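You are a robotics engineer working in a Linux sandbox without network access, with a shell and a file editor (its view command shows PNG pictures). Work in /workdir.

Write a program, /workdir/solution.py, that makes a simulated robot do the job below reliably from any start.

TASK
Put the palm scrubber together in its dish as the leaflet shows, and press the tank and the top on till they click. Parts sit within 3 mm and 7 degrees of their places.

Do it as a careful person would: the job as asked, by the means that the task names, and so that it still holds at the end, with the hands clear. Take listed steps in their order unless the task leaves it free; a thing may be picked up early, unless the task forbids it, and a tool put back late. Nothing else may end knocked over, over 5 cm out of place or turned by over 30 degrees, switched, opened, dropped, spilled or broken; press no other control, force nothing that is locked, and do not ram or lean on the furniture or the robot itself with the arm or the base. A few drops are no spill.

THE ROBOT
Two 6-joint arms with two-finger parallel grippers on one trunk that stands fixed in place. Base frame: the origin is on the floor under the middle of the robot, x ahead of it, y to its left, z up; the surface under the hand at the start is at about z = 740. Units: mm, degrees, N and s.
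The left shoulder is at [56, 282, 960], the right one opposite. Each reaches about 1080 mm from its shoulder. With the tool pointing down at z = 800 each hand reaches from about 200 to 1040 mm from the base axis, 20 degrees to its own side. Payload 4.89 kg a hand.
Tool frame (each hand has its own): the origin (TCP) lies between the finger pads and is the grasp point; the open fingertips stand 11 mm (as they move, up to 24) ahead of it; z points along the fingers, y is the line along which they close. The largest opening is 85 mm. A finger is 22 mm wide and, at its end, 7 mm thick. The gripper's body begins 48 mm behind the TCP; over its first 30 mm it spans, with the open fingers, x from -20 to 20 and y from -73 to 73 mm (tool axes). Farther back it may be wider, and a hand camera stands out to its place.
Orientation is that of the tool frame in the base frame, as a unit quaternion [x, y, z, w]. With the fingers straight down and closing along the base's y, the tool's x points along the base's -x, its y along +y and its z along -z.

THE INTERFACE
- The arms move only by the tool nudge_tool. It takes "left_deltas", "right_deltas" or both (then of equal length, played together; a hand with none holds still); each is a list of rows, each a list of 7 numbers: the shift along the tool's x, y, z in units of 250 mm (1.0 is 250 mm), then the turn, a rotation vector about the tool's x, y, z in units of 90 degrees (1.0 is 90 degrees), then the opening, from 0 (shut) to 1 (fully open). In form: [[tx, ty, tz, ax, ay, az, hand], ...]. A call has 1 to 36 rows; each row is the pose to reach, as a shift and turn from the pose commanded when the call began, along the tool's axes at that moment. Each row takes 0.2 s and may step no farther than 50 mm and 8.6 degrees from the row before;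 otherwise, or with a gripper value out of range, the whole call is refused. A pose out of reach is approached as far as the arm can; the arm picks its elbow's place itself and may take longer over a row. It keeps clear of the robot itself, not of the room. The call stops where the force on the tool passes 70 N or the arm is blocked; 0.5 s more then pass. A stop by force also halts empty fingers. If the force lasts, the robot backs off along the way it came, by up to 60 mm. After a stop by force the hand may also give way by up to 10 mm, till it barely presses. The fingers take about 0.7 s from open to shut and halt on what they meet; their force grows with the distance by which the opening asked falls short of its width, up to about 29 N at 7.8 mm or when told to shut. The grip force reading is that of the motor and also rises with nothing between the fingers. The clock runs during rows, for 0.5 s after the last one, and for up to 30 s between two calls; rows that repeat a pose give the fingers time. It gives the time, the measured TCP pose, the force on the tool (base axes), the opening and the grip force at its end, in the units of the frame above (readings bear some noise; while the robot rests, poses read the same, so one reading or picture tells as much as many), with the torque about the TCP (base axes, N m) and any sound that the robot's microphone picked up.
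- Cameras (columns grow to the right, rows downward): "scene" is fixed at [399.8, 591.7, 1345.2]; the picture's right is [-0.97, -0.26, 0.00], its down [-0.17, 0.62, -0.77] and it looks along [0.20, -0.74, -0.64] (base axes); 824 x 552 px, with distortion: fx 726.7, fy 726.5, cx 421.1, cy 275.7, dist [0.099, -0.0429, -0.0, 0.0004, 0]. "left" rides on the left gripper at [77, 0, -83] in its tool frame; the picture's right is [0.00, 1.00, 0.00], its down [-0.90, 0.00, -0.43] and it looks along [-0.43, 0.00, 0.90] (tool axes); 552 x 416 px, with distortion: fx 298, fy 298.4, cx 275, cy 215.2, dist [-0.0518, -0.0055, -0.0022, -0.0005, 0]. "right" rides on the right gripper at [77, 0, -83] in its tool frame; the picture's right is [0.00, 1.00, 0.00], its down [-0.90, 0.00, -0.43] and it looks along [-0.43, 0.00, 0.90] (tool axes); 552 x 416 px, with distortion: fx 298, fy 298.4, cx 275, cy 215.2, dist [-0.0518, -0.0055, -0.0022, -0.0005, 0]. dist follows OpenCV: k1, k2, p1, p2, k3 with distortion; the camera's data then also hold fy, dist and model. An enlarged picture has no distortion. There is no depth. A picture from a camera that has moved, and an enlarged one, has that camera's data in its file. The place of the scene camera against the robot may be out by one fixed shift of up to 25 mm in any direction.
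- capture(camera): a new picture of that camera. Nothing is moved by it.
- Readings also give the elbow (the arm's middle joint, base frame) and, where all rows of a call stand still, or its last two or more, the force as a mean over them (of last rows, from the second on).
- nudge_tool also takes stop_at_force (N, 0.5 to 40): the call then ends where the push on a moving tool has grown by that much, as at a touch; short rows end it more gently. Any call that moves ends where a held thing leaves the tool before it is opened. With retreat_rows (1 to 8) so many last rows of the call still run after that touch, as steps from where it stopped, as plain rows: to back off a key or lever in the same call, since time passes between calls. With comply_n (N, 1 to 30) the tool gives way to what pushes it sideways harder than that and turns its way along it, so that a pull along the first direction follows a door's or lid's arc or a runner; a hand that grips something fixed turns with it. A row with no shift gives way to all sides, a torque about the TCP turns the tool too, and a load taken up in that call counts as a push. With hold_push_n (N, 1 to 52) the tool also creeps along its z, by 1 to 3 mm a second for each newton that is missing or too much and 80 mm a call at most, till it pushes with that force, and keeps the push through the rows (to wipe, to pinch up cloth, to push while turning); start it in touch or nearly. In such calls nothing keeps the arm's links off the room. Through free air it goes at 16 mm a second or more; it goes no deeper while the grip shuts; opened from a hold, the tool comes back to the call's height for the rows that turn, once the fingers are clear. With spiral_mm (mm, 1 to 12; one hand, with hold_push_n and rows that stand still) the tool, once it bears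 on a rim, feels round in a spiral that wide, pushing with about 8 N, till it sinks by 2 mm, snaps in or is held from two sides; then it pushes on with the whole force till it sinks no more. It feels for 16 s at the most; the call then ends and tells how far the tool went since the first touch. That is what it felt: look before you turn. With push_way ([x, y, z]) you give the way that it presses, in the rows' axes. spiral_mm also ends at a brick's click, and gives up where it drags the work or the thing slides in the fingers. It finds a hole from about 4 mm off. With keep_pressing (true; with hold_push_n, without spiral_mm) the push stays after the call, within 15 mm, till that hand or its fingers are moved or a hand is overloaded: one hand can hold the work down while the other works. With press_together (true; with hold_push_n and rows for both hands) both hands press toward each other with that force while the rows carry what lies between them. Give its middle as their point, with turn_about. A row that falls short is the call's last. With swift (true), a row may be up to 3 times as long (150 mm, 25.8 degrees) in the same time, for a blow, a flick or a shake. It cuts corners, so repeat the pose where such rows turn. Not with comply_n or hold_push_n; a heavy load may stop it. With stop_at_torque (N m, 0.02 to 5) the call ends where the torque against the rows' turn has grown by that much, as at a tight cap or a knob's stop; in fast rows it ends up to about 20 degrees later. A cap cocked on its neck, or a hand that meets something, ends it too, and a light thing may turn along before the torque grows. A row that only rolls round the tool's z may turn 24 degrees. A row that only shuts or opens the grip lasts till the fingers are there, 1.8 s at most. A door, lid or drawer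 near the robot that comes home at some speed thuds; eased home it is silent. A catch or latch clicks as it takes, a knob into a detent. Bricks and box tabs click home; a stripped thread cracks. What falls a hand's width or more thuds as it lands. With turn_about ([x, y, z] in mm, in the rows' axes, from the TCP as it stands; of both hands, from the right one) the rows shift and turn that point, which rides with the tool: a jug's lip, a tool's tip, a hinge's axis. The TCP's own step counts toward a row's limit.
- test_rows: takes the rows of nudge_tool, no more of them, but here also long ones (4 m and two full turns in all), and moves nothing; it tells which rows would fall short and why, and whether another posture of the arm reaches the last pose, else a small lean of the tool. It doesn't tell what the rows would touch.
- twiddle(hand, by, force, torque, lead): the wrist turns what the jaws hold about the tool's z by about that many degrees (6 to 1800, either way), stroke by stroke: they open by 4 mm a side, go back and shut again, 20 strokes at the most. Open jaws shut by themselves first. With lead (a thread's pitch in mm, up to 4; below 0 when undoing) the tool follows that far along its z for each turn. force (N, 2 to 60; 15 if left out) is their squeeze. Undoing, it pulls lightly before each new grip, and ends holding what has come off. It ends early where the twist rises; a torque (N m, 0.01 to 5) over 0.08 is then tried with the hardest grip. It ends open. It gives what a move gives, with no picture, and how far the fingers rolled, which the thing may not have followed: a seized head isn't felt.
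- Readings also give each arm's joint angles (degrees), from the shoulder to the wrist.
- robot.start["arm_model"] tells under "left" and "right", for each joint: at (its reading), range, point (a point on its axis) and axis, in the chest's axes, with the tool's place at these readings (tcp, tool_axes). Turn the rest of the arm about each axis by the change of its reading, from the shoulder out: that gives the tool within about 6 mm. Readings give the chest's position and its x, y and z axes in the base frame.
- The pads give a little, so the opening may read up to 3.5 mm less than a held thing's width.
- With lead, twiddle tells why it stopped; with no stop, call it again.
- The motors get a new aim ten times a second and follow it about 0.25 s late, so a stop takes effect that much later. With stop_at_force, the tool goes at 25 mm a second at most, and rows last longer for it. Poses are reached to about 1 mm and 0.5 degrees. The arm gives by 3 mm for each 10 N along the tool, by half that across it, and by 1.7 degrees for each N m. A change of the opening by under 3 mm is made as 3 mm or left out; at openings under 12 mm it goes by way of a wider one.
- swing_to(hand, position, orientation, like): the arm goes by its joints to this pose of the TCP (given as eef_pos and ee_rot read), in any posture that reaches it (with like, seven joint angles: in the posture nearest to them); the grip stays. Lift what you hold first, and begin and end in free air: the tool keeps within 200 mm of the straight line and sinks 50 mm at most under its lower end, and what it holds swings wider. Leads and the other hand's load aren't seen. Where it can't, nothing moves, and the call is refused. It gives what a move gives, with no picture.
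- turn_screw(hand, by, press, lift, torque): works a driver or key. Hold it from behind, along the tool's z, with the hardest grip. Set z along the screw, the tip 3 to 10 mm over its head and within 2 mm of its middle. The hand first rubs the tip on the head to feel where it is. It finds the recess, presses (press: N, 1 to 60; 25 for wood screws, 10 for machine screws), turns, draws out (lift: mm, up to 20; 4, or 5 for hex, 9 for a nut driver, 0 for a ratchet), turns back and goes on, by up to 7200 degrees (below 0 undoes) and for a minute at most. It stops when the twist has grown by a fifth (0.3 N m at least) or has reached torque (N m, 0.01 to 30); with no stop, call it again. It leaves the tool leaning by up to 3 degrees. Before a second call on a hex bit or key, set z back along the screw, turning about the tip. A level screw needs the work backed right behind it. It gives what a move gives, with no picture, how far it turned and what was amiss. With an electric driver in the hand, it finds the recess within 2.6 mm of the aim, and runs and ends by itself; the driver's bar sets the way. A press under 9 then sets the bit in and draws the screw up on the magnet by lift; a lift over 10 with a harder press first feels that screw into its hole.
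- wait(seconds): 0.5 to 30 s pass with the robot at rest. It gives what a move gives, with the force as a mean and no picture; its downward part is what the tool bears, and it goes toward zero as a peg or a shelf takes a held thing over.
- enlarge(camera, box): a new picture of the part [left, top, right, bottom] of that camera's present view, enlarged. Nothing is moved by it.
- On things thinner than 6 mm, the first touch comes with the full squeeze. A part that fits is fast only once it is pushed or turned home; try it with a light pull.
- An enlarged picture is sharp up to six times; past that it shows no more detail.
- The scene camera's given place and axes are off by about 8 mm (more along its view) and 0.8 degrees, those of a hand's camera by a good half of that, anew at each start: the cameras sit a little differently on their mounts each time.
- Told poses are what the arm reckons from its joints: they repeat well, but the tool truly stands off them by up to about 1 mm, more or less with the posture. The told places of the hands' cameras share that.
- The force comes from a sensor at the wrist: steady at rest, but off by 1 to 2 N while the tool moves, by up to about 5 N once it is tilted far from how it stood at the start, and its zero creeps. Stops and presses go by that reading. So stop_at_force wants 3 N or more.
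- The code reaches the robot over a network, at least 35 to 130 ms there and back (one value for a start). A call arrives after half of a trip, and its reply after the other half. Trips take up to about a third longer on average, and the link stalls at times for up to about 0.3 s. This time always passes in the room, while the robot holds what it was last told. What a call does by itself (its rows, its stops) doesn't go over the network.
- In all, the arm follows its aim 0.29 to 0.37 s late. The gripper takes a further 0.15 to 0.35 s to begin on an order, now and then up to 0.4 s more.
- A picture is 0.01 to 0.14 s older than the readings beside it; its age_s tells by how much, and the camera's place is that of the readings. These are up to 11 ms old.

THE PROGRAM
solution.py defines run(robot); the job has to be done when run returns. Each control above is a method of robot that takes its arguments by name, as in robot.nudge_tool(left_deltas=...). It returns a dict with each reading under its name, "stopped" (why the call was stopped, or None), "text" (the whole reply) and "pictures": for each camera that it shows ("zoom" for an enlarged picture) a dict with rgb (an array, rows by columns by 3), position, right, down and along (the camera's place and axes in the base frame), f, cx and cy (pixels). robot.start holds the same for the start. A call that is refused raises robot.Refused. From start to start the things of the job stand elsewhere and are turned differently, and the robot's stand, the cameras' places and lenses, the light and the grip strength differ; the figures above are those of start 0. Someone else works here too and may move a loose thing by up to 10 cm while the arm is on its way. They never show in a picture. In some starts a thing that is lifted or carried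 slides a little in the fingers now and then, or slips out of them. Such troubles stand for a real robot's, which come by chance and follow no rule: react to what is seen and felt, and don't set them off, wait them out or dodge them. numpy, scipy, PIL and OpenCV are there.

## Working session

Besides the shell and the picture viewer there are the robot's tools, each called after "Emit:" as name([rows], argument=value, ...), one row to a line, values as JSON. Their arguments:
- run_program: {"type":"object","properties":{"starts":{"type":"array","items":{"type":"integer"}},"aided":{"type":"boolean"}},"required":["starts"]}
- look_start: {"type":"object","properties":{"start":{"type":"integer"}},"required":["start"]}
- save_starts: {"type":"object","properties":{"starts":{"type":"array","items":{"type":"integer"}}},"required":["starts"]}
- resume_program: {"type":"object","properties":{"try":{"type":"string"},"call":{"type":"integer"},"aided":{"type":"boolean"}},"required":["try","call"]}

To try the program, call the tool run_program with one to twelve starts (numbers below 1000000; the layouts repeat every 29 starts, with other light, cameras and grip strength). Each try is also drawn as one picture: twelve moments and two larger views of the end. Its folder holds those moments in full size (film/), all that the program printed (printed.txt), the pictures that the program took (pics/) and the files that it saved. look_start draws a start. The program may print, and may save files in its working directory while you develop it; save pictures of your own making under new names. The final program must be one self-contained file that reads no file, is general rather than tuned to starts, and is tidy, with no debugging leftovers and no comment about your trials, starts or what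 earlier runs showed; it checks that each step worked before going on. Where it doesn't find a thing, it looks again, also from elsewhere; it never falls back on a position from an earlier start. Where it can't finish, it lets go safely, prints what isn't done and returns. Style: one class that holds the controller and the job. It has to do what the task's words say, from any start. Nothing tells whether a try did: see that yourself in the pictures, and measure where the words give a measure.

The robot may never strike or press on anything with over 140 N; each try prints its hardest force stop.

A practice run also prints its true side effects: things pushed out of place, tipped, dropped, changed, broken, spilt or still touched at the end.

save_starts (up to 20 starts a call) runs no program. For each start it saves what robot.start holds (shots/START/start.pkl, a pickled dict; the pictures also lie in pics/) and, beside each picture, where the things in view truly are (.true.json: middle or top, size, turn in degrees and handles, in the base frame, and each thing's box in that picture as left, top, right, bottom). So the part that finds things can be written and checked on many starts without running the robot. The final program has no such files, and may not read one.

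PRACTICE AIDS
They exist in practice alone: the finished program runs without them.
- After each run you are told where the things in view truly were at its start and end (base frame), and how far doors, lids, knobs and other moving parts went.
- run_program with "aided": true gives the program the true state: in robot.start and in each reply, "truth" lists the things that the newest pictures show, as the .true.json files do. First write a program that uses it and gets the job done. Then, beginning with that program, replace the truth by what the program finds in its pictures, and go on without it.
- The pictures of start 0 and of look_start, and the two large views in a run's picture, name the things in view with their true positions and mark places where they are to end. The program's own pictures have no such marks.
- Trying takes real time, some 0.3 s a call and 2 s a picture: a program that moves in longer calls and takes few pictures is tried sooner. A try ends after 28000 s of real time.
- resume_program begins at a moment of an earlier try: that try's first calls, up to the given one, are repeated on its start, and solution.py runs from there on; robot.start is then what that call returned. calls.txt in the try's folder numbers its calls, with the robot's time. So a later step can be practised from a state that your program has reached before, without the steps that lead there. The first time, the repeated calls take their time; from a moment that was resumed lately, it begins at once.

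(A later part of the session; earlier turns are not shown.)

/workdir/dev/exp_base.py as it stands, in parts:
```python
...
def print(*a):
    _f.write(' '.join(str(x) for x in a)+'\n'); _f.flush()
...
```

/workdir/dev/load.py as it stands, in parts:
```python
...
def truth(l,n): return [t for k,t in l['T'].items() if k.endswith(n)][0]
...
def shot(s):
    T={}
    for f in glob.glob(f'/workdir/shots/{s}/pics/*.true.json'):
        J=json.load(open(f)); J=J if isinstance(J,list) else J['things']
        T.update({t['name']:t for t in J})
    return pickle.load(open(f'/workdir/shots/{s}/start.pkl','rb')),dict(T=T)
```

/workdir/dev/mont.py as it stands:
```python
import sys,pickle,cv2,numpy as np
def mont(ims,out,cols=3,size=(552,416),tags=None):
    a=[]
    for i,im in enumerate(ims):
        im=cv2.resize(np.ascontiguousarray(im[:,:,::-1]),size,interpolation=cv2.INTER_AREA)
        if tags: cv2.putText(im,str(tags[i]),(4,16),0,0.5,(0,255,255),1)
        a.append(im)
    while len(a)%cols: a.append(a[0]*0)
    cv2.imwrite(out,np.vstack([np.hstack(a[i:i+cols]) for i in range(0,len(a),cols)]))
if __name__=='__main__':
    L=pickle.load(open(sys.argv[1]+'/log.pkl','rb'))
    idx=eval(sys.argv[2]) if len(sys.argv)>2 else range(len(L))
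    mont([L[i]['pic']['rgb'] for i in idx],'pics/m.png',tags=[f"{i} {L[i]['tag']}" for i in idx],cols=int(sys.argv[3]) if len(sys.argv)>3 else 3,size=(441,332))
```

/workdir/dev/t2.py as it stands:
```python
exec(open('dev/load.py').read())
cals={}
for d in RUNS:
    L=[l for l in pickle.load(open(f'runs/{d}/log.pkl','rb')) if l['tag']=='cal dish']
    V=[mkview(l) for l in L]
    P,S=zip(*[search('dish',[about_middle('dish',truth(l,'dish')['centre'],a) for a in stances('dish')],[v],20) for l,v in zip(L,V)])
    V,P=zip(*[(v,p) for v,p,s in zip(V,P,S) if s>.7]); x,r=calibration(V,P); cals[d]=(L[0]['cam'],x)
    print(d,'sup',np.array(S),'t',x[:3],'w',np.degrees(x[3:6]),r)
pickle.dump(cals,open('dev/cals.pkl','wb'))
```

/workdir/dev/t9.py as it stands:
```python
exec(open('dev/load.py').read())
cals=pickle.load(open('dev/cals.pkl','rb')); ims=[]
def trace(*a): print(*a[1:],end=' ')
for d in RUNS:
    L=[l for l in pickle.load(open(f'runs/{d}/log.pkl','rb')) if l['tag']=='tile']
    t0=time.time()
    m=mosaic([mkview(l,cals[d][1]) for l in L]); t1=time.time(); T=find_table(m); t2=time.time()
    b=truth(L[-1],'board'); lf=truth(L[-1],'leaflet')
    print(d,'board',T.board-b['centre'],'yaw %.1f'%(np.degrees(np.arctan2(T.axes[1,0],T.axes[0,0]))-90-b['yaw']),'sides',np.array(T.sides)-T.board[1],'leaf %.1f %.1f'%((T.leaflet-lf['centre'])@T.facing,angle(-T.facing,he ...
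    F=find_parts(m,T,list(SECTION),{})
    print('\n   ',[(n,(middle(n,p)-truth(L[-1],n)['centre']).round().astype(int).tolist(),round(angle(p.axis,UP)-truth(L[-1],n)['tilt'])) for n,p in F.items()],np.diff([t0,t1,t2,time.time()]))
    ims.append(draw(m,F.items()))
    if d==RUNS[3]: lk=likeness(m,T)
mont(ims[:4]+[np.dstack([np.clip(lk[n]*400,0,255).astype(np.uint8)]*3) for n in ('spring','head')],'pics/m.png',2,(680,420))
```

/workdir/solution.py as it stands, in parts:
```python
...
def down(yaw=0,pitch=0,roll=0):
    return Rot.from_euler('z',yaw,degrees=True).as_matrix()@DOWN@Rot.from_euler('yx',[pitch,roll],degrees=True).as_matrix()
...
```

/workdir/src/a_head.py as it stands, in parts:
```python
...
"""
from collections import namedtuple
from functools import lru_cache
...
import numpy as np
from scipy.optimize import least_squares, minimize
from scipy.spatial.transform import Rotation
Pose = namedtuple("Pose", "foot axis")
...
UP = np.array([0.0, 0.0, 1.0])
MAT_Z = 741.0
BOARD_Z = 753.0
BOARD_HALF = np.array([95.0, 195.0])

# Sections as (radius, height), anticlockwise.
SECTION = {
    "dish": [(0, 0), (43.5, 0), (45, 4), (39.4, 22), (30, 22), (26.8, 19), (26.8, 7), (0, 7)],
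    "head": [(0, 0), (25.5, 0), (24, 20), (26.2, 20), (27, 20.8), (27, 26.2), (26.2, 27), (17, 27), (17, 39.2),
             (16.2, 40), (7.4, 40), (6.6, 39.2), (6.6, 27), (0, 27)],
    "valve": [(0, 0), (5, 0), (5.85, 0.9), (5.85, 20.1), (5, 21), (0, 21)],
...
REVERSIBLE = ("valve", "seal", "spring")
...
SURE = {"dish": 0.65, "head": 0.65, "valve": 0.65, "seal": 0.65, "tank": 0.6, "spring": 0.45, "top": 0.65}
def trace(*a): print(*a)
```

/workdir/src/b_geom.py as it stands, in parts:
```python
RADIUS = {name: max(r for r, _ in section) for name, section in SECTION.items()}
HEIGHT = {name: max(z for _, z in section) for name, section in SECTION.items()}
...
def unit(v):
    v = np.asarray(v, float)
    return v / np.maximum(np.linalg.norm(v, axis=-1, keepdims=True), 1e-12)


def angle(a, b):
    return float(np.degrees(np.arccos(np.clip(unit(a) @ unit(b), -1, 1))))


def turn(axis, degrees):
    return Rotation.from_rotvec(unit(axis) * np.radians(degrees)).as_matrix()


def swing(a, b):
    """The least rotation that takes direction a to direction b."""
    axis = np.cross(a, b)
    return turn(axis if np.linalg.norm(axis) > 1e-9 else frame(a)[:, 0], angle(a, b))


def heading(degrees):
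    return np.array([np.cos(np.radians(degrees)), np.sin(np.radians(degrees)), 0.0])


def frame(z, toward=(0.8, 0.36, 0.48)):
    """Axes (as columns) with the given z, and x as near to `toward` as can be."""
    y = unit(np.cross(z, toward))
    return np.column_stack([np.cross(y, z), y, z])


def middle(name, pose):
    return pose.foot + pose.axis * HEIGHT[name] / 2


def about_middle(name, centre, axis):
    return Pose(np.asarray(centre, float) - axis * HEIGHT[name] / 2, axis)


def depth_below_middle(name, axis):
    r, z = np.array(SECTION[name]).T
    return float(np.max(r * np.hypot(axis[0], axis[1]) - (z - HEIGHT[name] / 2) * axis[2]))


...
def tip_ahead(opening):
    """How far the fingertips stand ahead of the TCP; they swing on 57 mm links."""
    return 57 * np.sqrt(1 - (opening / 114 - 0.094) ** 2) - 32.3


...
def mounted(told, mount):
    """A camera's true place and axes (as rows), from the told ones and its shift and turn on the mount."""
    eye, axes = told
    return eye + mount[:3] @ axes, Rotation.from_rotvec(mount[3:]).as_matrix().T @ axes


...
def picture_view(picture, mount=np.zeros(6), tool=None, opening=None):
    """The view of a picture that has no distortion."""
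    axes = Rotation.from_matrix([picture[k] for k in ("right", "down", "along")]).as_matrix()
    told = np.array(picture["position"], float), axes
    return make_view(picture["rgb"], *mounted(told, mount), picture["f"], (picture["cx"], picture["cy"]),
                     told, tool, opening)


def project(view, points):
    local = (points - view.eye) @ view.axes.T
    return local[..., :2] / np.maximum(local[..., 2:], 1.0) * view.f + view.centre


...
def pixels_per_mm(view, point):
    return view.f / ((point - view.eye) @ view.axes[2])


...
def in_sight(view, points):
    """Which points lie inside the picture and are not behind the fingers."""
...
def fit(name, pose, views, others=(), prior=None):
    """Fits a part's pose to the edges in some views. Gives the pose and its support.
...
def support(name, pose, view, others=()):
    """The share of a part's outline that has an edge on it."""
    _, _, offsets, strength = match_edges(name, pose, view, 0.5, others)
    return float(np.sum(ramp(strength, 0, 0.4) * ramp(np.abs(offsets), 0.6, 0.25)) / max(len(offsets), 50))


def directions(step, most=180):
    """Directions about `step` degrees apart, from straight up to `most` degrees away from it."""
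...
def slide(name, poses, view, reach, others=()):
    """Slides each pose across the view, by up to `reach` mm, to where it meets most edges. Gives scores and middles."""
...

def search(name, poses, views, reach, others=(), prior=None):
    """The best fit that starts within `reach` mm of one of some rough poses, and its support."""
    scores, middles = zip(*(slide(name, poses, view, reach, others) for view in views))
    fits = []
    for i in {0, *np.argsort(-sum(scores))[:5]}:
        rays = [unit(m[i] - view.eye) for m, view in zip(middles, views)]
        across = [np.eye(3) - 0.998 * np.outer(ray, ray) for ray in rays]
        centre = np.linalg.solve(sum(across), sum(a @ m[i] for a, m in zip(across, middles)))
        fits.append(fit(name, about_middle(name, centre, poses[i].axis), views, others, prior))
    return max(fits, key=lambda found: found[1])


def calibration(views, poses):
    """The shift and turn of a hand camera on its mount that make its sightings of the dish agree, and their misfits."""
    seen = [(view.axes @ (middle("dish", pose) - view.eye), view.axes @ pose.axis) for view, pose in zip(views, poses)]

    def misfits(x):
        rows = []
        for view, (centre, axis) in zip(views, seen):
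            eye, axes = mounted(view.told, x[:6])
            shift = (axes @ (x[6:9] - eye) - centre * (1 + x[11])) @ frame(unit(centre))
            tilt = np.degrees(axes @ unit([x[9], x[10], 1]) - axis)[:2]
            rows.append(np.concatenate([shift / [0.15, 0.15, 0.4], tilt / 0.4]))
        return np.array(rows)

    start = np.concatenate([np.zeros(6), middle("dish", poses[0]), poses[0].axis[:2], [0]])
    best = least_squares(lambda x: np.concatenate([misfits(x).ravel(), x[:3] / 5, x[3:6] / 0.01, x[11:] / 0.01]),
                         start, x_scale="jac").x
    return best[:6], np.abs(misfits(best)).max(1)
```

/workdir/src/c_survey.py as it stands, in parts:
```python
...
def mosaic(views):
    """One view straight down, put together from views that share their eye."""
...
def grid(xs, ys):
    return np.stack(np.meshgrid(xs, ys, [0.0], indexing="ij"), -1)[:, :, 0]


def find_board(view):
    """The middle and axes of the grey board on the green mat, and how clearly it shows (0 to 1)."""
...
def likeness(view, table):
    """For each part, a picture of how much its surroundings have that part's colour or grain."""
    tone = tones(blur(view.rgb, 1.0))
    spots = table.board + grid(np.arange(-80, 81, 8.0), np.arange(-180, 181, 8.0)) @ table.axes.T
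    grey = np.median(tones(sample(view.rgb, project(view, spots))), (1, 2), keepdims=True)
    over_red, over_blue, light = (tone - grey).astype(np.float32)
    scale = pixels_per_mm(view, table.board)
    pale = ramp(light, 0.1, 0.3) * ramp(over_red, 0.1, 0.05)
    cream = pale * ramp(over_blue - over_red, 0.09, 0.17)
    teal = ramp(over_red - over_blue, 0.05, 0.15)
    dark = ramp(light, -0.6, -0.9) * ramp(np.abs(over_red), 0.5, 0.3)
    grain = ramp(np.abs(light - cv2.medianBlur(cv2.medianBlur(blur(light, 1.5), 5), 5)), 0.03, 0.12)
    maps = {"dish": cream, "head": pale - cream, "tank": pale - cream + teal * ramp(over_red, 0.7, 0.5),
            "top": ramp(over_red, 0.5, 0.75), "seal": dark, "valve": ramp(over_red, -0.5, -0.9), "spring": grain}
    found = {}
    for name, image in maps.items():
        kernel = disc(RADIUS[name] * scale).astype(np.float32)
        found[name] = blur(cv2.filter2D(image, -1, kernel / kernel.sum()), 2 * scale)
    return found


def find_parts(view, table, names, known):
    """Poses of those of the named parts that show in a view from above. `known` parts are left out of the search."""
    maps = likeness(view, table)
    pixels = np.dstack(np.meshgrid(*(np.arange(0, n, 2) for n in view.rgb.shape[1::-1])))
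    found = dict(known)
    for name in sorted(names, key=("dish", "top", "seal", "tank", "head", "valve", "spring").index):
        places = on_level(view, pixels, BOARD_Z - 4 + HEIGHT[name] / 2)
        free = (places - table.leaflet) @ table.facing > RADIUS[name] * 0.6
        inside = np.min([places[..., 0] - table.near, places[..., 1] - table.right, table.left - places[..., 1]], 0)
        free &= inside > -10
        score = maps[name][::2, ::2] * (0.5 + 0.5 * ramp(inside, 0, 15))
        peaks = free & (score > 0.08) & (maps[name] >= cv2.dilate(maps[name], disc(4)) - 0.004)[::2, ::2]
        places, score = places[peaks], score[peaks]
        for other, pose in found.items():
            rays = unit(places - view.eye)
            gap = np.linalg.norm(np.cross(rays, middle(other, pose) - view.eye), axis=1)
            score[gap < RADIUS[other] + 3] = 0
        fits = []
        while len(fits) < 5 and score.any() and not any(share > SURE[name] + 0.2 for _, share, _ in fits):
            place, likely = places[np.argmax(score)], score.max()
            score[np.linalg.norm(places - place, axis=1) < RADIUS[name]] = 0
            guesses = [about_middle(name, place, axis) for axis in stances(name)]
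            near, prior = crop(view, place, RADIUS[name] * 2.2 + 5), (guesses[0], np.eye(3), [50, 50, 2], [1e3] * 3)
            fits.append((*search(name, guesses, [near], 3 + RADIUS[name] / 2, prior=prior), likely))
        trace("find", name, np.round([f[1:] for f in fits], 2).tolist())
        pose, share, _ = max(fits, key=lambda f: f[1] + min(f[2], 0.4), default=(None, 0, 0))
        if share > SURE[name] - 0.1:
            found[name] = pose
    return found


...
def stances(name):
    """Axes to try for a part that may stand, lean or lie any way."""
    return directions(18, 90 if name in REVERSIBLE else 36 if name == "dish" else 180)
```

View /workdir/pics/m.png

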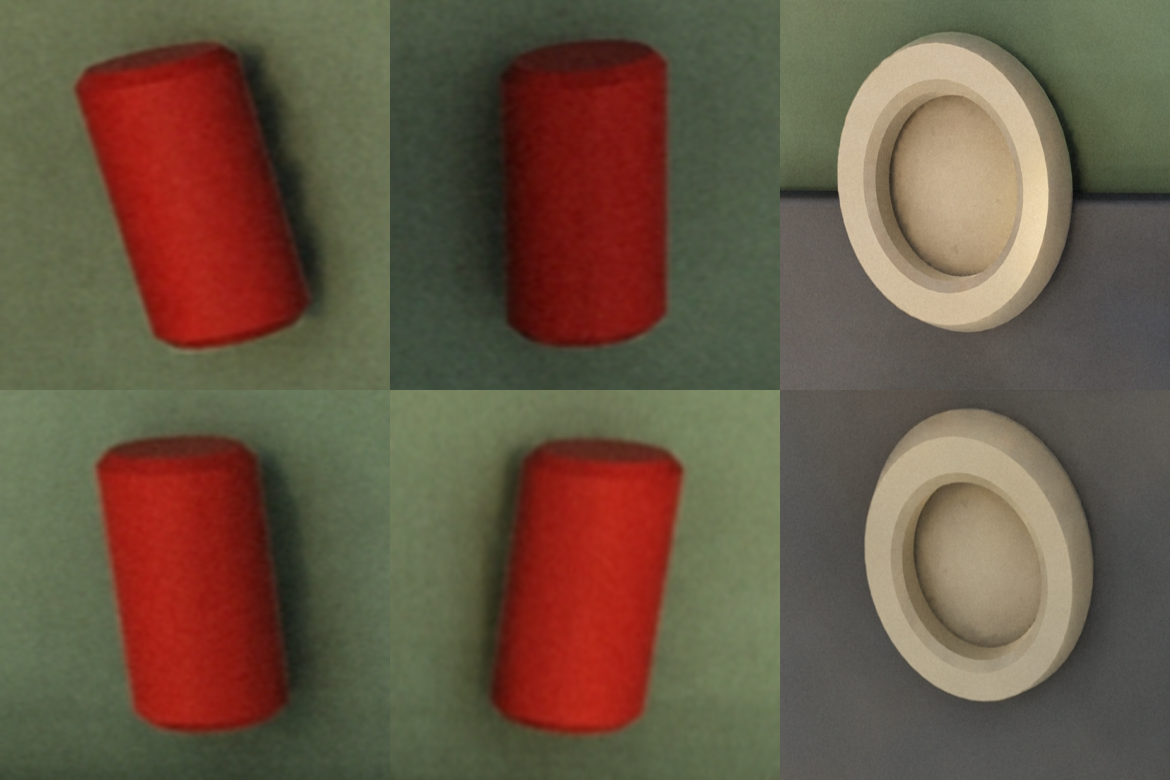

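```bash
cd /workdir && python3 - <<'EOF'
s=open('src/b_geom.py').read()
a=s.index('def search('); b=s.index('def calibration(')
s=s[:a]+'''def search(name, poses, views, reach, others=(), prior=None):
    """The best fit that starts within `reach` mm of one of some rough poses, and its support."""
    best, share = poses[0], 0.0
    for _ in range(2):
        scores, middles = zip(*(slide(name, poses, view, reach, others) for view in views))
        for i in {0, *np.argsort(-sum(scores))[:5]}:
            rays = [unit(m[i] - view.eye) for m, view in zip(middles, views)]
            across = [np.eye(3) - 0.998 * np.outer(ray, ray) for ray in rays]
            centre = np.linalg.solve(sum(across), sum(a @ m[i] for a, m in zip(across, middles)))
            pose, met = fit(name, about_middle(name, centre, poses[i].axis), views, others, prior)
            if met > share:
                best, share = pose, met
        if share > 0.85:
            break
        poses, reach = [about_middle(name, middle(name, best), frame(best.axis) @ d) for d in directions(6, 12)], 5
    return best, share


'''+s[b:]
s=s.replace('def calibration(views, poses):','def calibration(name, views, poses):').replace('middle("dish", pose','middle(name, pose').replace("sightings of the dish agree","sightings of a part agree")
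open('src/b_geom.py','w').write(s)
s=open('src/a_head.py').read()
s=s.replace('(45, 4), (39.4, 22), (30, 22), (26.8, 19), (26.8, 7), (0, 7)','(45, 4.5), (39.4, 22.5), (30, 22.5), (26.8, 19.5), (26.8, 7), (0, 7)')
open('src/a_head.py','w').write(s)
EOF
sed -i "s/calibration(V,P)/calibration('dish',V,P)/" dev/t2.py; sed -i "s/np.array(T.sides)-T.board\[1\]/np.array(T[2:5])-T.board[[0,1,1]]/" dev/t9.py
cat > src/d_plan.py <<'EOF'


# ---------------------------------------------------------------- the arm and its room

def arm_plane(hand, place, way):
    """For a tool at `place` that points `way`: the arm's root, its wrist, and the normal of the plane it bends in."""
    root = np.array([60.0, 420.0 * SIDE[hand], 960.0])
    wrist = place - 242 * way
    x, y, _ = wrist - root
    bearing = np.arctan2(y, x) + SIDE[hand] * np.arcsin(133 / max(np.hypot(x, y), 133))
    return root, wrist, heading(np.degrees(bearing) + 90)


def unrolled(hand, place, way):
    """The tool's axes with the last joint in the middle of its range."""
    return frame(way, np.cross(arm_plane(hand, place, way)[2], way))


def roll(hand, tool):
    x, y, _ = tool.axes[:, 0] @ unrolled(hand, tool.place, tool.axes[:, 2])
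    return float(np.degrees(np.arctan2(y, x)))


def wrist_joints(hand, tool):
    """The arm's root and its three wrist joints, from the forearm out."""
    root, wrist, normal = arm_plane(hand, tool.place, tool.axes[:, 2])
    bend = wrist + 100 * unit(np.cross(normal, tool.axes[:, 2]))
    return np.array([root, bend + 133 * SIDE[hand] * normal, bend, wrist])


def in_reach(hand, tool, spare=0):
    root, forearm_end = wrist_joints(hand, tool)[:2]
    return 200 < np.linalg.norm(forearm_end - root) < 805 - spare and abs(roll(hand, tool)) < 171


def path(hand, start, end, step):
    """Tool poses along a straight line, at most `step` mm and 7 degrees apart, that keep the last joint in range."""
    ways, rolls = (start.axes[:, 2], end.axes[:, 2]), (roll(hand, start), roll(hand, end))
    count = int(np.linalg.norm(end.place - start.place) / step) + 1
    while True:
        tools = []
        for t in np.arange(1, count + 1) / count:
            place, way = start.place + t * (end.place - start.place), unit(ways[0] + t * (ways[1] - ways[0]))
            tools.append(Tool(place, turn(way, rolls[0] + t * (rolls[1] - rolls[0])) @ unrolled(hand, place, way)))
        widest = max(np.linalg.norm(turn_between(a, b)) for a, b in zip([start] + tools, tools))
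        if widest <= 7:
            return tools
        count = int(count * widest / 7) + 1


def turn_between(start, end):
    """The rotation vector, in degrees and in the first tool pose's axes, that leads to the second."""
    return np.degrees(Rotation.from_matrix(start.axes.T @ end.axes).as_rotvec())


def shifted(tool, shift):
    return Tool(tool.place + shift, tool.axes)


def to_tool(tool, pose):
    return Pose((pose.foot - tool.place) @ tool.axes, pose.axis @ tool.axes)


def from_tool(tool, pose):
    return Pose(tool.place + tool.axes @ pose.foot, tool.axes @ pose.axis)


@lru_cache(None)
def hand_balls(opening):
    """Balls (x, y, z, radius in the tool frame) that stand for the fingers, the gripper's body and the camera."""
    half, tip = opening / 2, tip_ahead(opening)
    finger = [(x, half + y, tip - z, 0) for x, y, z in product((-11, -5.5, 0, 5.5, 11), (0, 7.5), (0, 8, 16, 30))]
    finger += [(0, half + 7, tip - z, 8) for z in (11, 20, 29)]
    finger += [(0, half + 10, tip - 50, 19), (0, half / 2 + 32, -62, 22), (79, 10, -94, 24)]
    body = [(0, 0, -75, 30), (0, 0, -112, 44), (50, 0, -112, 22), (0, 0, -150, 46), (0, 0, -195, 48), (0, 0, -280, 50)]
    return np.vstack([finger, np.multiply(finger, [1, -1, 1, 1]), body])


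def beyond(*gaps):
    """The signed distance to a box-like solid, from the distances beyond each of its faces."""
    gaps = np.array(gaps)
    return np.linalg.norm(np.maximum(gaps, 0), axis=0) + np.minimum(gaps.max(0), 0)


def board_margin(table, points):
    """How far inside the board's edge points lie."""
    return np.min(BOARD_HALF - np.abs((points - table.board) @ table.axes)[..., :2], -1)


def over_ground(table, points):
    return np.minimum(points[:, 2] - MAT_Z, beyond(-board_margin(table, points), points[:, 2] - BOARD_Z))


def off_things(table, parts, points):
    """Distance of points to the parts, the leaflet and whatever stands beside the mat."""
    y, height = points[:, 1], points[:, 2] - MAT_Z
    face = unit(table.facing + UP * np.tan(np.radians(LEAFLET_LEAN)))
    gaps = [beyond((points - table.leaflet) @ face - 3, height - LEAFLET_HEIGHT),
            beyond(np.minimum(y - table.right + 8, table.left + 4 - y), height - CLUTTER_HEIGHT)]
    for name, pose in parts:
        offset = points - middle(name, pose)
        gaps.append(beyond(np.linalg.norm(np.cross(offset, pose.axis), axis=1) - RADIUS[name],
                           np.abs(offset @ pose.axis) - HEIGHT[name] / 2))
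    return np.min(gaps, 0)


def clearance(hand, tool, opening, table, parts):
    """The least room between the hand and the ground, and between the hand and the things on it."""
    balls = hand_balls(round(opening))
    centres = np.vstack([tool.place + balls[:, :3] @ tool.axes.T, wrist_joints(hand, tool)[1:]])
    radii = np.append(balls[:, 3], [60] * 3)
    return np.min(over_ground(table, centres) - radii), np.min(off_things(table, parts, centres) - radii)
EOF
python3 - <<'EOF'
s=open('/workdir/src/a_head.py').read()
s=s.replace('View = ','Tool = namedtuple("Tool", "place axes")\nView = ')
s=s.replace('BOARD_HALF = np.array([95.0, 195.0])\n','''BOARD_HALF = np.array([95.0, 195.0])
LEAFLET_LEAN = 30.0
LEAFLET_HEIGHT = 270.0
CLUTTER_HEIGHT = 54.0
SIDE = {"left": 1, "right": -1}
DOWN = np.diag([-1.0, 1.0, -1.0])
''')
open('/workdir/src/a_head.py','w').write(s)
EOF
python3 dev/t2.py | grep start6; python3 dev/t9.py | cut -c1-260
python3 - <<'EOF'
exec(open('/workdir/dev/load.py').read())
ims=[]
for s in range(29):
    st,T=shot(s); p=st['pictures']['scene']
    K=np.array([[p['f'],0,p['cx']],[0,p['fy'],p['cy']],[0,0,1]]); p['rgb']=cv2.undistort(p['rgb'],K,np.array(p['dist'])); v=picture_view(p)
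    for h in SIDE:
        t=Tool(np.array(st[h+'_eef_pos']),Rotation.from_quat(st[h+'_ee_rot']).as_matrix())
        c=t.place+t.axes@[30,0,-60]
        if in_sight(v,np.array([c+[0,0,80],c-[0,0,80],c+[80,0,0],c-[80,0,0]])).all():
            im=(255*(p['rgb']/255.)**.5).astype(np.uint8); k=pixels_per_mm(v,c); z=450/(220*k); im=cv2.resize(im,None,fx=z,fy=z,interpolation=cv2.INTER_CUBIC)
            for b in hand_balls(85):
                q=t.place+t.axes@b[:3]; cv2.circle(im,tuple((project(v,q)*z).astype(int)),int(b[3]*pixels_per_mm(v,q)*z)+1,(255,255,0),1)
            ims.append((abs(unit(c-v.eye)[2]),cv2.getRectSubPix(im,(450,450),tuple(project(v,c)*z))))
    if s==0: print(roll('left',Tool(np.array(st['left_eef_pos']),DOWN)),wrist_joints('left',Tool(np.array(st['left_eef_pos']),DOWN)))
mont([i for _,i in sorted(ims,key=lambda a:a[0])[:6]],'/workdir/pics/m.png',3,(450,450))
EOF
```

```text
013_start6 sup [0.95 0.94 0.96 0.95 0.95 0.95 0.96 0.96] t [ 8.7  -0.82  8.69] w [-0.72 -0.09 -0.49] [0.48 0.68 0.9  0.77 0.89 1.92 0.41 1.44]
009_start10 board [-0.3  0.2  6. ] yaw 0.3 sides [-202. -208.  234.] leaf 92.8 0.0
dish [[0.96, 0.78]] top [[0.89, 0.96]] seal [[1.0, 0.5]] tank [[0.7, 0.89], [0.81, 0.86]] head [[0.94, 0.89]] valve [[1.0, 0.87]] spring [[0.45, 0.67], [0.44, 0.21], [0.36, 0.21], [0.36, 0.21], [0.36, 0.2]] 
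    [('dish', [0, 1, 3], 0), ('top', [1, 1, 1], 1), ('seal', [0, 1, 2], 34), ('tank', [1, 1, 2], 0), ('head', [1, 1, 1], 0), ('valve', [3, 3, -3], 1), ('spring', [3, 1, 6], -10)] [0.77 2.3  4.33]
011_start16 board [-0.5  0.1  6. ] yaw 0.0 sides [-180. -222.  220.] leaf 93.1 0.5
dish [[0.92, 0.78]] top [[0.93, 0.97]] seal [[1.0, 0.52]] tank [[0.86, 0.97]] head [[0.9, 0.9]] valve [[0.49, 0.49]] spring [[0.83, 0.41]] 
    [('dish', [0, 0, 2], 0), ('top', [0, 0, 1], 0), ('seal', [0, 0, 1], 0), ('tank', [-1, 1, 3], 0), ('head', [1, 1, 0], 0), ('spring', [0, -4, -4], 17)] [0.65 2.23 2.49]
011_start2 board [-2.3  0.2  6. ] yaw -0.3 sides [-212. -214.  226.] leaf 95.2 0.0
dish [[0.96, 0.9]] top [[0.92, 0.97]] seal [[1.0, 0.5]] tank [[0.77, 0.92], [0.78, 0.73], [0.3, 0.51], [0.35, 0.51], [0.3, 0.51]] head [[0.89, 0.92]] valve [[0.99, 0.88]] spring [[0.54, 0.69], [0.45, 0.33], [0.58, 0.29], [0.5, 0.23], [0.45, 0.22]] 
    [('dish', [-1, 1, 1], 0), ('top', [0, 0, -1], 0), ('seal', [0, 1, -1], 0), ('tank', [-1, 0, 0], 0), ('head', [0, 1, -2], 0), ('valve', [0, 2, -4], 1), ('spring', [1, -3, 8], -1)] [0.64 2.12 5.96]
013_start6 board [-1.   0.1  6. ] yaw 0.2 sides [-200. -222.  218.] leaf 93.4 0.5
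dish [[0.93, 0.92]] top [[0.9, 0.96]] seal [[1.0, 0.51]] tank [[0.68, 0.87], [0.73, 0.76], [0.28, 0.42], [0.33, 0.36], [0.33, 0.35]] head [[0.93, 0.87]] valve [[0.86, 0.91]] spring [[0.71, 0.44]] 
    [('dish', [0, 0, 1], 0), ('top', [0, 0, -1], 1), ('seal', [-1, 0, 1], 1), ('tank', [0, 0, -10], 177), ('head', [0, 1, 0], 1), ('valve', [0, 0, 4], 3), ('spring', [3, 0, -4], 1)] [0.75 2.25 4.94]
013_start15 board [-1.3 -0.5  6. ] yaw 0.0 sides [-200. -220.  220.] leaf 94.2 0.0
dish [[0.93, 0.82]] top [[0.96, 0.94]] seal [[1.0, 0.51]] tank [[0.82, 0.96]] head [[0.81, 0.87], [0.22, 0.42], [0.28, 0.39], [0.5, 0.38], [0.3, 0.31]] valve [[0.95, 0.86]] spring [[0.53, 0.61], [0.44, 0.17], [0.44, 0.17], [0.44, 0.17], [0.44, 0.17]] 
    [('dish', [-1, 0, 2], 0), ('top', [0, 0, -1], -1), ('seal', [-1, 1, -1], 0), ('tank', [-1, -1, 2], 1), ('head', [-1, 0, 0], -1), ('valve', [0, -1, -3], 1), ('spring', [-1, -2, 8], -1)] [0.65 2.22 5.86]
013_start23 board [-0.5  0.8  6. ] yaw -0.1 sides [-194. -224.  216.] leaf 93.4 0.5
dish [[0.92, 0.72]] top [[0.91, 0.97]] seal [[1.0, 0.49]] tank [[0.85, 0.96]] head [[0.88, 0.87]] valve [[1.0, 0.87]] spring [[0.82, 0.4]] 
    [('dish', [0, -1, 3], 1), ('top', [0, -1, 0], 0), ('seal', [0, 0, 1], 0), ('tank', [-2, 0, 3], -1), ('head', [0, 1, 1], 1), ('valve', [3, -6, -9], 19), ('spring', [3, -4, -3], 21)] [0.67 2.16 2.22]
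013_start20 board [-1.8  2.5  6. ] yaw 0.1 sides [-200. -220.  220.] leaf 94.9 0.5
dish [[0.92, 0.69]] top [[0.88, 0.97]] seal [[1.0, 0.47]] tank [[0.65, 0.9], [0.77, 0.8], [0.3, 0.5], [0.29, 0.49], [0.35, 0.46]] head [[0.86, 0.9]] valve [[0.8, 0.87]] spring [[0.77, 0.36]] 
    [('dish', [-1, 3, 2], 0), ('top', [-1, 3, -1], 1), ('seal', [-1, 3, 0], 0), ('tank', [-1, 3, 0], 1), ('head', [-1, 3, -1], 1), ('valve', [-3, 2, 8], -47), ('spring', [-2, 2, 5], 4)] [0.63 2.11 4.48]
013_start12 board [-1.5  1.4  6. ] yaw -0.4 sides [-194. -224.  216.] leaf 93.8 0.0
dish [[0.9, 0.91]] top [[0.94, 0.98]] seal [[0.96, 0.52]] tank [[0.39, 0.89], [0.82, 0.68]] head [[0.86, 0.87]] valve [[1.0, 0.87]] spring [[0.85, 0.42]] 
    [('dish', [-1, 1, 2], 0), ('top', [-1, 0, -1], 0), ('seal', [0, 1, 0], 0), ('tank', [-1, 0, 0], 0), ('head', [0, 1, 1], -1), ('valve', [7, -1, -10], 21), ('spring', [3, 4, -3], 21)] [0.62 2.07 2.71]
-1.7364876416162722 [[  60.    420.    960.  ]
 [ 592.08  403.87 1290.9 ]
 [ 588.05  270.93 1290.9 ]
 [ 688.    267.9  1290.9 ]]
```

View /workdir/pics/m.png

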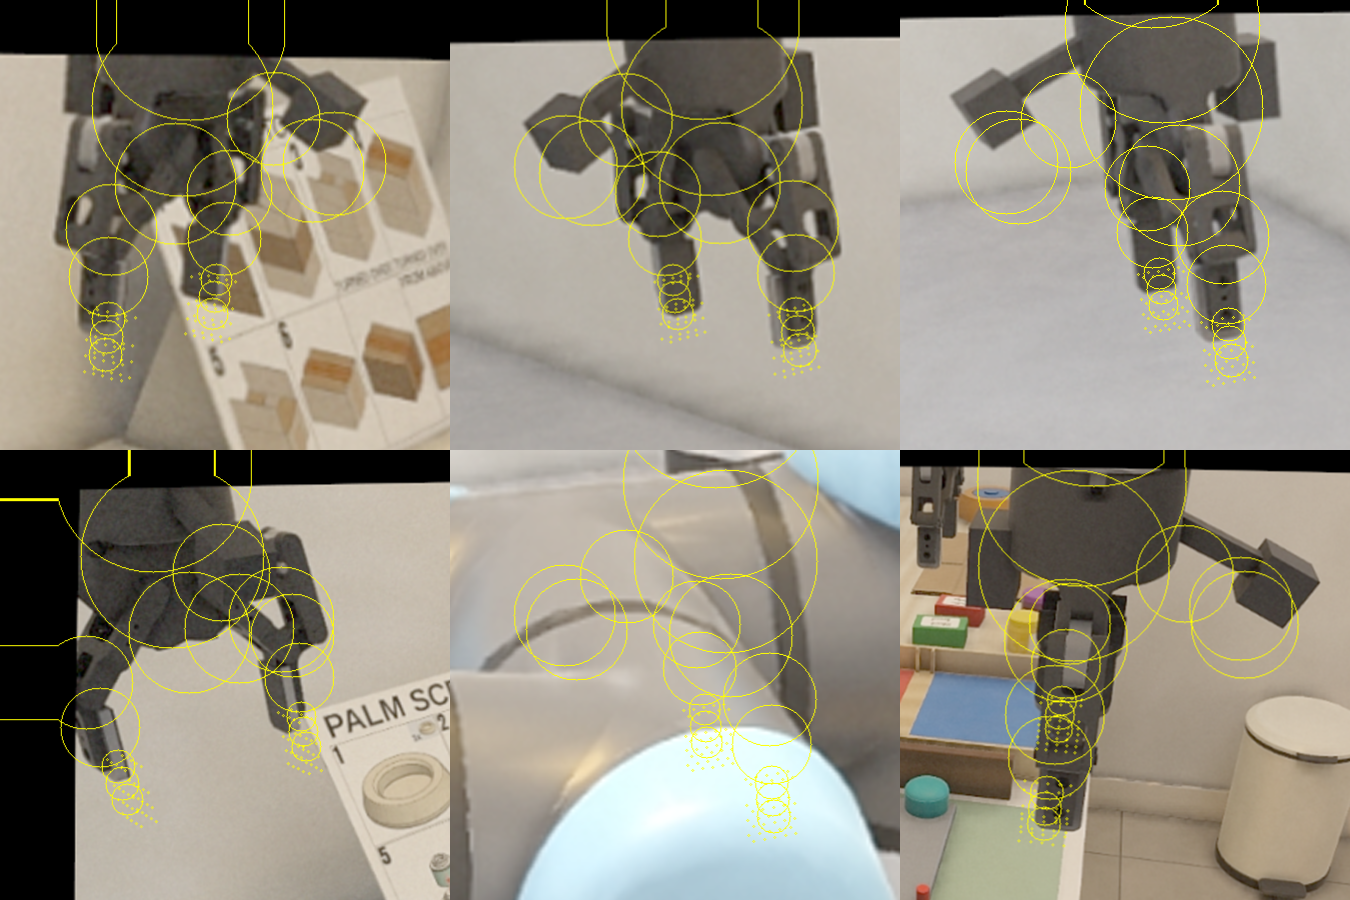

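```bash
cd /workdir && python3 - <<'EOF'
s=open('src/d_plan.py').read()
s=s.replace(", (79, 10, -94, 24)]","]").replace('''    body = [(0, 0, -75, 30), (0, 0, -112, 44), (50, 0, -112, 22), (0, 0, -150, 46), (0, 0, -195, 48), (0, 0, -280, 50)]
    return np.vstack([finger, np.multiply(finger, [1, -1, 1, 1]), body])''','''    body = [(0, 0, -75, 30), (-33, 0, -85, 20), (0, 0, -112, 46), (0, 0, -150, 46), (0, 0, -195, 48), (0, 0, -280, 50)]
    camera = [(84, 0, -97, 23), (58, 0, -115, 14)]
    return np.vstack([finger, np.multiply(finger, [1, -1, 1, 1]), body, camera])''')
s+='''

def lowest(name, pose):
    return middle(name, pose)[2] - depth_below_middle(name, pose.axis)


def highest(name, pose):
    return middle(name, pose)[2] + depth_below_middle(name, -pose.axis)


def grips(name, purpose):
    """Poses in the tool frame in which to hold a part, to "mount" it, to "stand" it up or to "lay" it down.

    Each comes from the angle between tool and part, and from where the fingertips' lower corner lies:
    how far above the part's foot and how far beside its axis.
    """
    deep = min(RADIUS[name] - 1.8, 12)
    low, waist = GRIP_HEIGHT[name], WAIST[name]
    shapes = {"mount": [(25, low, 4.2)] if name == "seal" else [(0, low, 11), (12, low, 7), (24, low, 5)],
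              "stand": [(a, max(2, waist - 10), 22 * np.cos(np.radians(a)) - deep) for a in (40, 50)],
              "lay": [(90, waist - 11, -deep), (135, waist - 2, -14)]}[purpose]
    held = []
    for (pitch, height, beside), side, y in product(shapes, (1, -1), (-20.6, 20.6) if name == "seal" else (0,)):
        axis, outward = (turn([0, side, 0], pitch) @ v for v in (-UP, [-side, 0, 0]))
        corner = np.array([-11 * side, y, tip_ahead(GRIP_WIDTH[name])])
        held.append(Pose(corner - axis * height - outward * beside, axis))
    return held


def best_tool(hand, held, pose, opening, table, parts):
    """The cost and the tool pose of the easiest way to have a part, held so, at `pose`; the pose is None if none."""
    best = np.inf, None
    for spin in range(0, 360, 15):
        axes = turn(pose.axis, spin) @ frame(pose.axis, (0, 1, 0.001)) @ frame(held.axis, (0, 1, 0)).T
        tool = Tool(pose.foot - axes @ held.foot, axes)
        lean = angle(axes[:, 2], -UP)
        approach = [shifted(tool, -axes[:, 2] * back) for back in (0, 20, 45)]
        if lean > 60 or not all(in_reach(hand, t) for t in (tool, shifted(approach[-1], UP * 80))):
            continue
        ground, room = np.min([clearance(hand, t, opening, table, parts) for t in approach], 0)
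        cost = abs(roll(hand, tool)) / 50 + lean / 20 - min(room, 12) - min(ground, 1)
        if ground > -0.5 and room > 0.5 and cost < best[0]:
            best = cost, tool
    return best


def grasps(hand, name, pose, purpose, table, parts):
    """The ways to take a part for some purpose, the best first."""
    found = []
    for held, (spare, penalty) in product(grips(name, purpose), ((14, 0), (7, 4))):
        opening = GRIP_WIDTH[name] + spare - 3 * (name == "seal")
        cost, tool = best_tool(hand, held, pose, opening, table, parts)
        if tool:
            found.append((cost + penalty + angle(held.axis, -UP) / 4 * (purpose == "mount"), Grasp(tool, held, opening)))
    return [grasp for _, grasp in sorted(found, key=lambda f: f[0])]


def stopover(hand, name, held, near, table, parts):
    """A tool pose that sets a held part on a free spot of the board: upright if the grip allows, else on its side."""
    upright = angle(held.axis, -UP) < 65
    spots = table.board + grid(np.arange(-75, 76, 15.0), np.arange(-165, 166, 15.0)).reshape(-1, 3) @ table.axes.T
    free = off_things(table, parts, spots + UP * 3) - RADIUS[name] * (1 if upright else 1.5)
    margin = board_margin(table, spots) - RADIUS[name]
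    cost = np.linalg.norm(spots - near, axis=1) / 10 - np.minimum(free, 45) - np.minimum(margin, 30)
    for i in np.argsort(cost):
        if free[i] < 8 or margin[i] < 3:
            continue
        for axis in [UP] if upright else [heading(a) for a in (180, 150, 210, 120, 240, 90, 270)]:
            pose = about_middle(name, spots[i] + UP * depth_below_middle(name, axis), axis)
            ease, tool = best_tool(hand, held, pose, GRIP_WIDTH[name] + 14, table, parts)
            if ease < -3 and grasps(hand, name, pose, "mount" if upright else "stand", table, parts):
                return tool
    return None
'''
open('src/d_plan.py','w').write(s)

s=open('src/a_head.py').read()
s=s.replace('View = ','Grasp = namedtuple("Grasp", "tool held opening")\nView = ').replace(", minimize","").replace("def trace(*a): print(*a)\n","")
s+='''# The leaflet's order, with the height of each part's foot over the dish's foot, and the part that takes it.
SEAT = {"dish": 0.0, "head": 6.0, "valve": 33.0, "seal": 33.3, "tank": 40.0, "spring": 82.0, "top": 82.0}
SOCKET = {"head": "dish", "valve": "head", "seal": "head", "tank": "head", "spring": "tank", "top": "tank"}
CLICKING = ("tank", "top")
# How far each part slides into or over its socket.
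TRAVEL = {"head": 16.0, "valve": 13.0, "seal": 12.7, "tank": 6.0, "spring": 10.0, "top": 10.0}
# The width between the pads, the fingertips' height over the foot for mounting, and the middle of the widest zone.
GRIP_WIDTH = {"head": 53.5, "valve": 12.0, "seal": 7.5, "tank": 49.5, "spring": 20.0, "top": 45.5}
GRIP_HEIGHT = {"head": 19.0, "valve": 14.0, "seal": 1.0, "tank": 20.0, "spring": 11.5, "top": 5.0}
WAIST = {"head": 22.0, "valve": 10.5, "seal": 3.0, "tank": 24.0, "spring": 10.0, "top": 10.0}
'''
open('src/a_head.py','w').write(s)

s=open('src/b_geom.py').read()
s=s.replace("for i in {0, *np.argsort(-sum(scores))[:5]}:","for i in dict.fromkeys([0, *np.argsort(-sum(scores))[:5]]):").replace("if met > share:","if met > share + 0.015:")
a=s.index("    start = np.concatenate([np.zeros(6)")
s=s[:a]+'''    def with_priors(x, level):
        rest = [] if level is None else [(x[8] - depth_below_middle(name, unit([x[9], x[10], 1])) - level) / 0.2]
        return np.concatenate([misfits(x).ravel(), x[:3] / 5, x[3:6] / 0.01, x[11:] / 0.01, rest])

    best = np.concatenate([np.zeros(6), middle(name, poses[0]), poses[0].axis[:2], [0]])
    best = least_squares(with_priors, best, x_scale="jac", args=[None]).x
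    bottom = best[8] - depth_below_middle(name, unit([best[9], best[10], 1]))
    best = least_squares(with_priors, best, x_scale="jac", args=[MAT_Z if bottom < MAT_Z + 6 else BOARD_Z]).x
    return best[:6], np.abs(misfits(best)).max(1)
'''
open('src/b_geom.py','w').write(s)
s=open('src/c_survey.py').read()
s=s.replace("[50, 50, 2]","[50, 50, 4]").replace("if share > SURE[name] - 0.1:","if share > SURE[name] * 0.7:")
open('src/c_survey.py','w').write(s)
EOF
cat > src/e_job.py <<'EOF'


# ---------------------------------------------------------------- the job

class Setback(Exception):
    """A step did not work out."""


class ScrubberJob:
    """Drives the arms, one at a time, and puts the scrubber together."""

    def __init__(self, robot):
        self.robot = robot
        self.readings = robot.start
        self.aim, self.cameras = {}, {}
        for self.hand in SIDE:
            tool = self.aim[self.hand] = self.tool()
            eye, axes = picture_view(robot.start["pictures"][self.hand]).told
            self.cameras[self.hand] = (eye - tool.place) @ tool.axes, axes @ tool.axes
        self.opening = dict.fromkeys(SIDE, 85.0)
        self.mounts = {}
        self.table = None
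        self.poses = {}
        self.stack = ["dish"]
        self.clicked = set()
        self.working_on = None
        self.load, self.held = None, None

    # ------------------------------------------------------------ moving

    def tool(self):
        return Tool(np.array(self.readings[self.hand + "_eef_pos"], float),
                    Rotation.from_quat(self.readings[self.hand + "_ee_rot"]).as_matrix())

    def force(self):
        return np.array(self.readings[self.hand + "_force"], float)

    def width(self):
        return self.readings[self.hand + "_grip_width"]

    def move(self, tool, step=35.0, rest=0, **options):
        """Takes the working hand straight to a pose. Tells whether it got there without a stop."""
        tools = path(self.hand, self.aim[self.hand], tool, step) + [tool] * rest
        for first in range(0, len(tools), 16):
            start, leg = self.aim[self.hand], tools[first:first + 16]
            rows = [[*((t.place - start.place) @ start.axes / 250), *(turn_between(start, t) / 90),
                     self.opening[self.hand] / 85] for t in leg]
            reply = self.readings = self.robot.nudge_tool(**{self.hand + "_deltas": np.array(rows).tolist()}, **options)
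            self.follow(leg[-1], reply["stopped"] or "commanded" in reply["text"] or "hold_push_n" in options)
            if re.search(r"heard:.*(snap|click)", reply["text"]):
                self.clicked.add(self.working_on)
            if self.load and self.width() < GRIP_WIDTH[self.load] - 4:
                self.load = None
                raise Setback("it slipped out of the fingers")
            if reply["stopped"]:
                return False
        return True

    def follow(self, wanted, reset):
        """Keeps track of the commanded pose, which rows start from and the measured pose only hints at."""
        measured = self.tool()
        gap, twist = measured.place - wanted.place, turn_between(wanted, measured)
        share = 1.0 if reset or np.linalg.norm(gap) > 2.5 else 0.4
        self.aim[self.hand] = Tool(wanted.place + share * gap,
                                   wanted.axes @ Rotation.from_rotvec(np.radians(share * twist)).as_matrix())

    def feel(self, tool, force=4.0, step=5.0):
        """Goes slowly toward a pose and stops at a touch. Gives how far it fell short."""
        self.move(tool, step, stop_at_force=force)
        return np.linalg.norm(self.tool().place - tool.place)

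    def set_fingers(self, opening):
        self.opening[self.hand] = opening
        self.move(self.aim[self.hand])

    def others(self, *names):
        return [(name, pose) for name, pose in self.poses.items() if name not in names and name != self.load]

    def bottom(self, tool):
        """The height of the lowest point of the hand and its load."""
        balls = hand_balls(round(min(self.width(), self.opening[self.hand])))
        low = np.min(tool.place[2] + balls[:, :3] @ tool.axes[2] - balls[:, 3])
        return min(low, lowest(self.load, from_tool(tool, self.held))) if self.load else low

    def travel(self, tool, opening=None):
        """Goes up, over everything on the table and clear of the leaflet, and gently down to a pose."""
        start, things = self.aim[self.hand], self.others()
        level = max([MAT_Z + CLUTTER_HEIGHT] + [highest(*thing) for thing in things]) + 12
        ends = [shifted(t, UP * max(level - self.bottom(t), 0)) for t in (start, tool)]
        sag = max(level - 4 - self.bottom(t) for t in path(self.hand, *ends, 30))
        ends = [shifted(t, UP * max(sag, 0)) for t in ends]

        def room(route):
            tools = [t for leg in zip(route, route[1:]) for t in path(self.hand, *leg, 30)]
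            return min(10, *(clearance(self.hand, t, self.width(), self.table, [])[1] for t in tools))

        detours = [[ends[0], *(shifted(t, self.table.facing * back) for t in ends), ends[1]] for back in (60, 140)]
        route = max([ends, *detours], key=room)
        if route[0].place[2] > start.place[2] + 1:
            self.move(route[0], 15)
        if opening is not None:
            self.opening[self.hand] = opening
        for waypoint in route[1:]:
            if not self.move(waypoint, 25 if self.load else 40):
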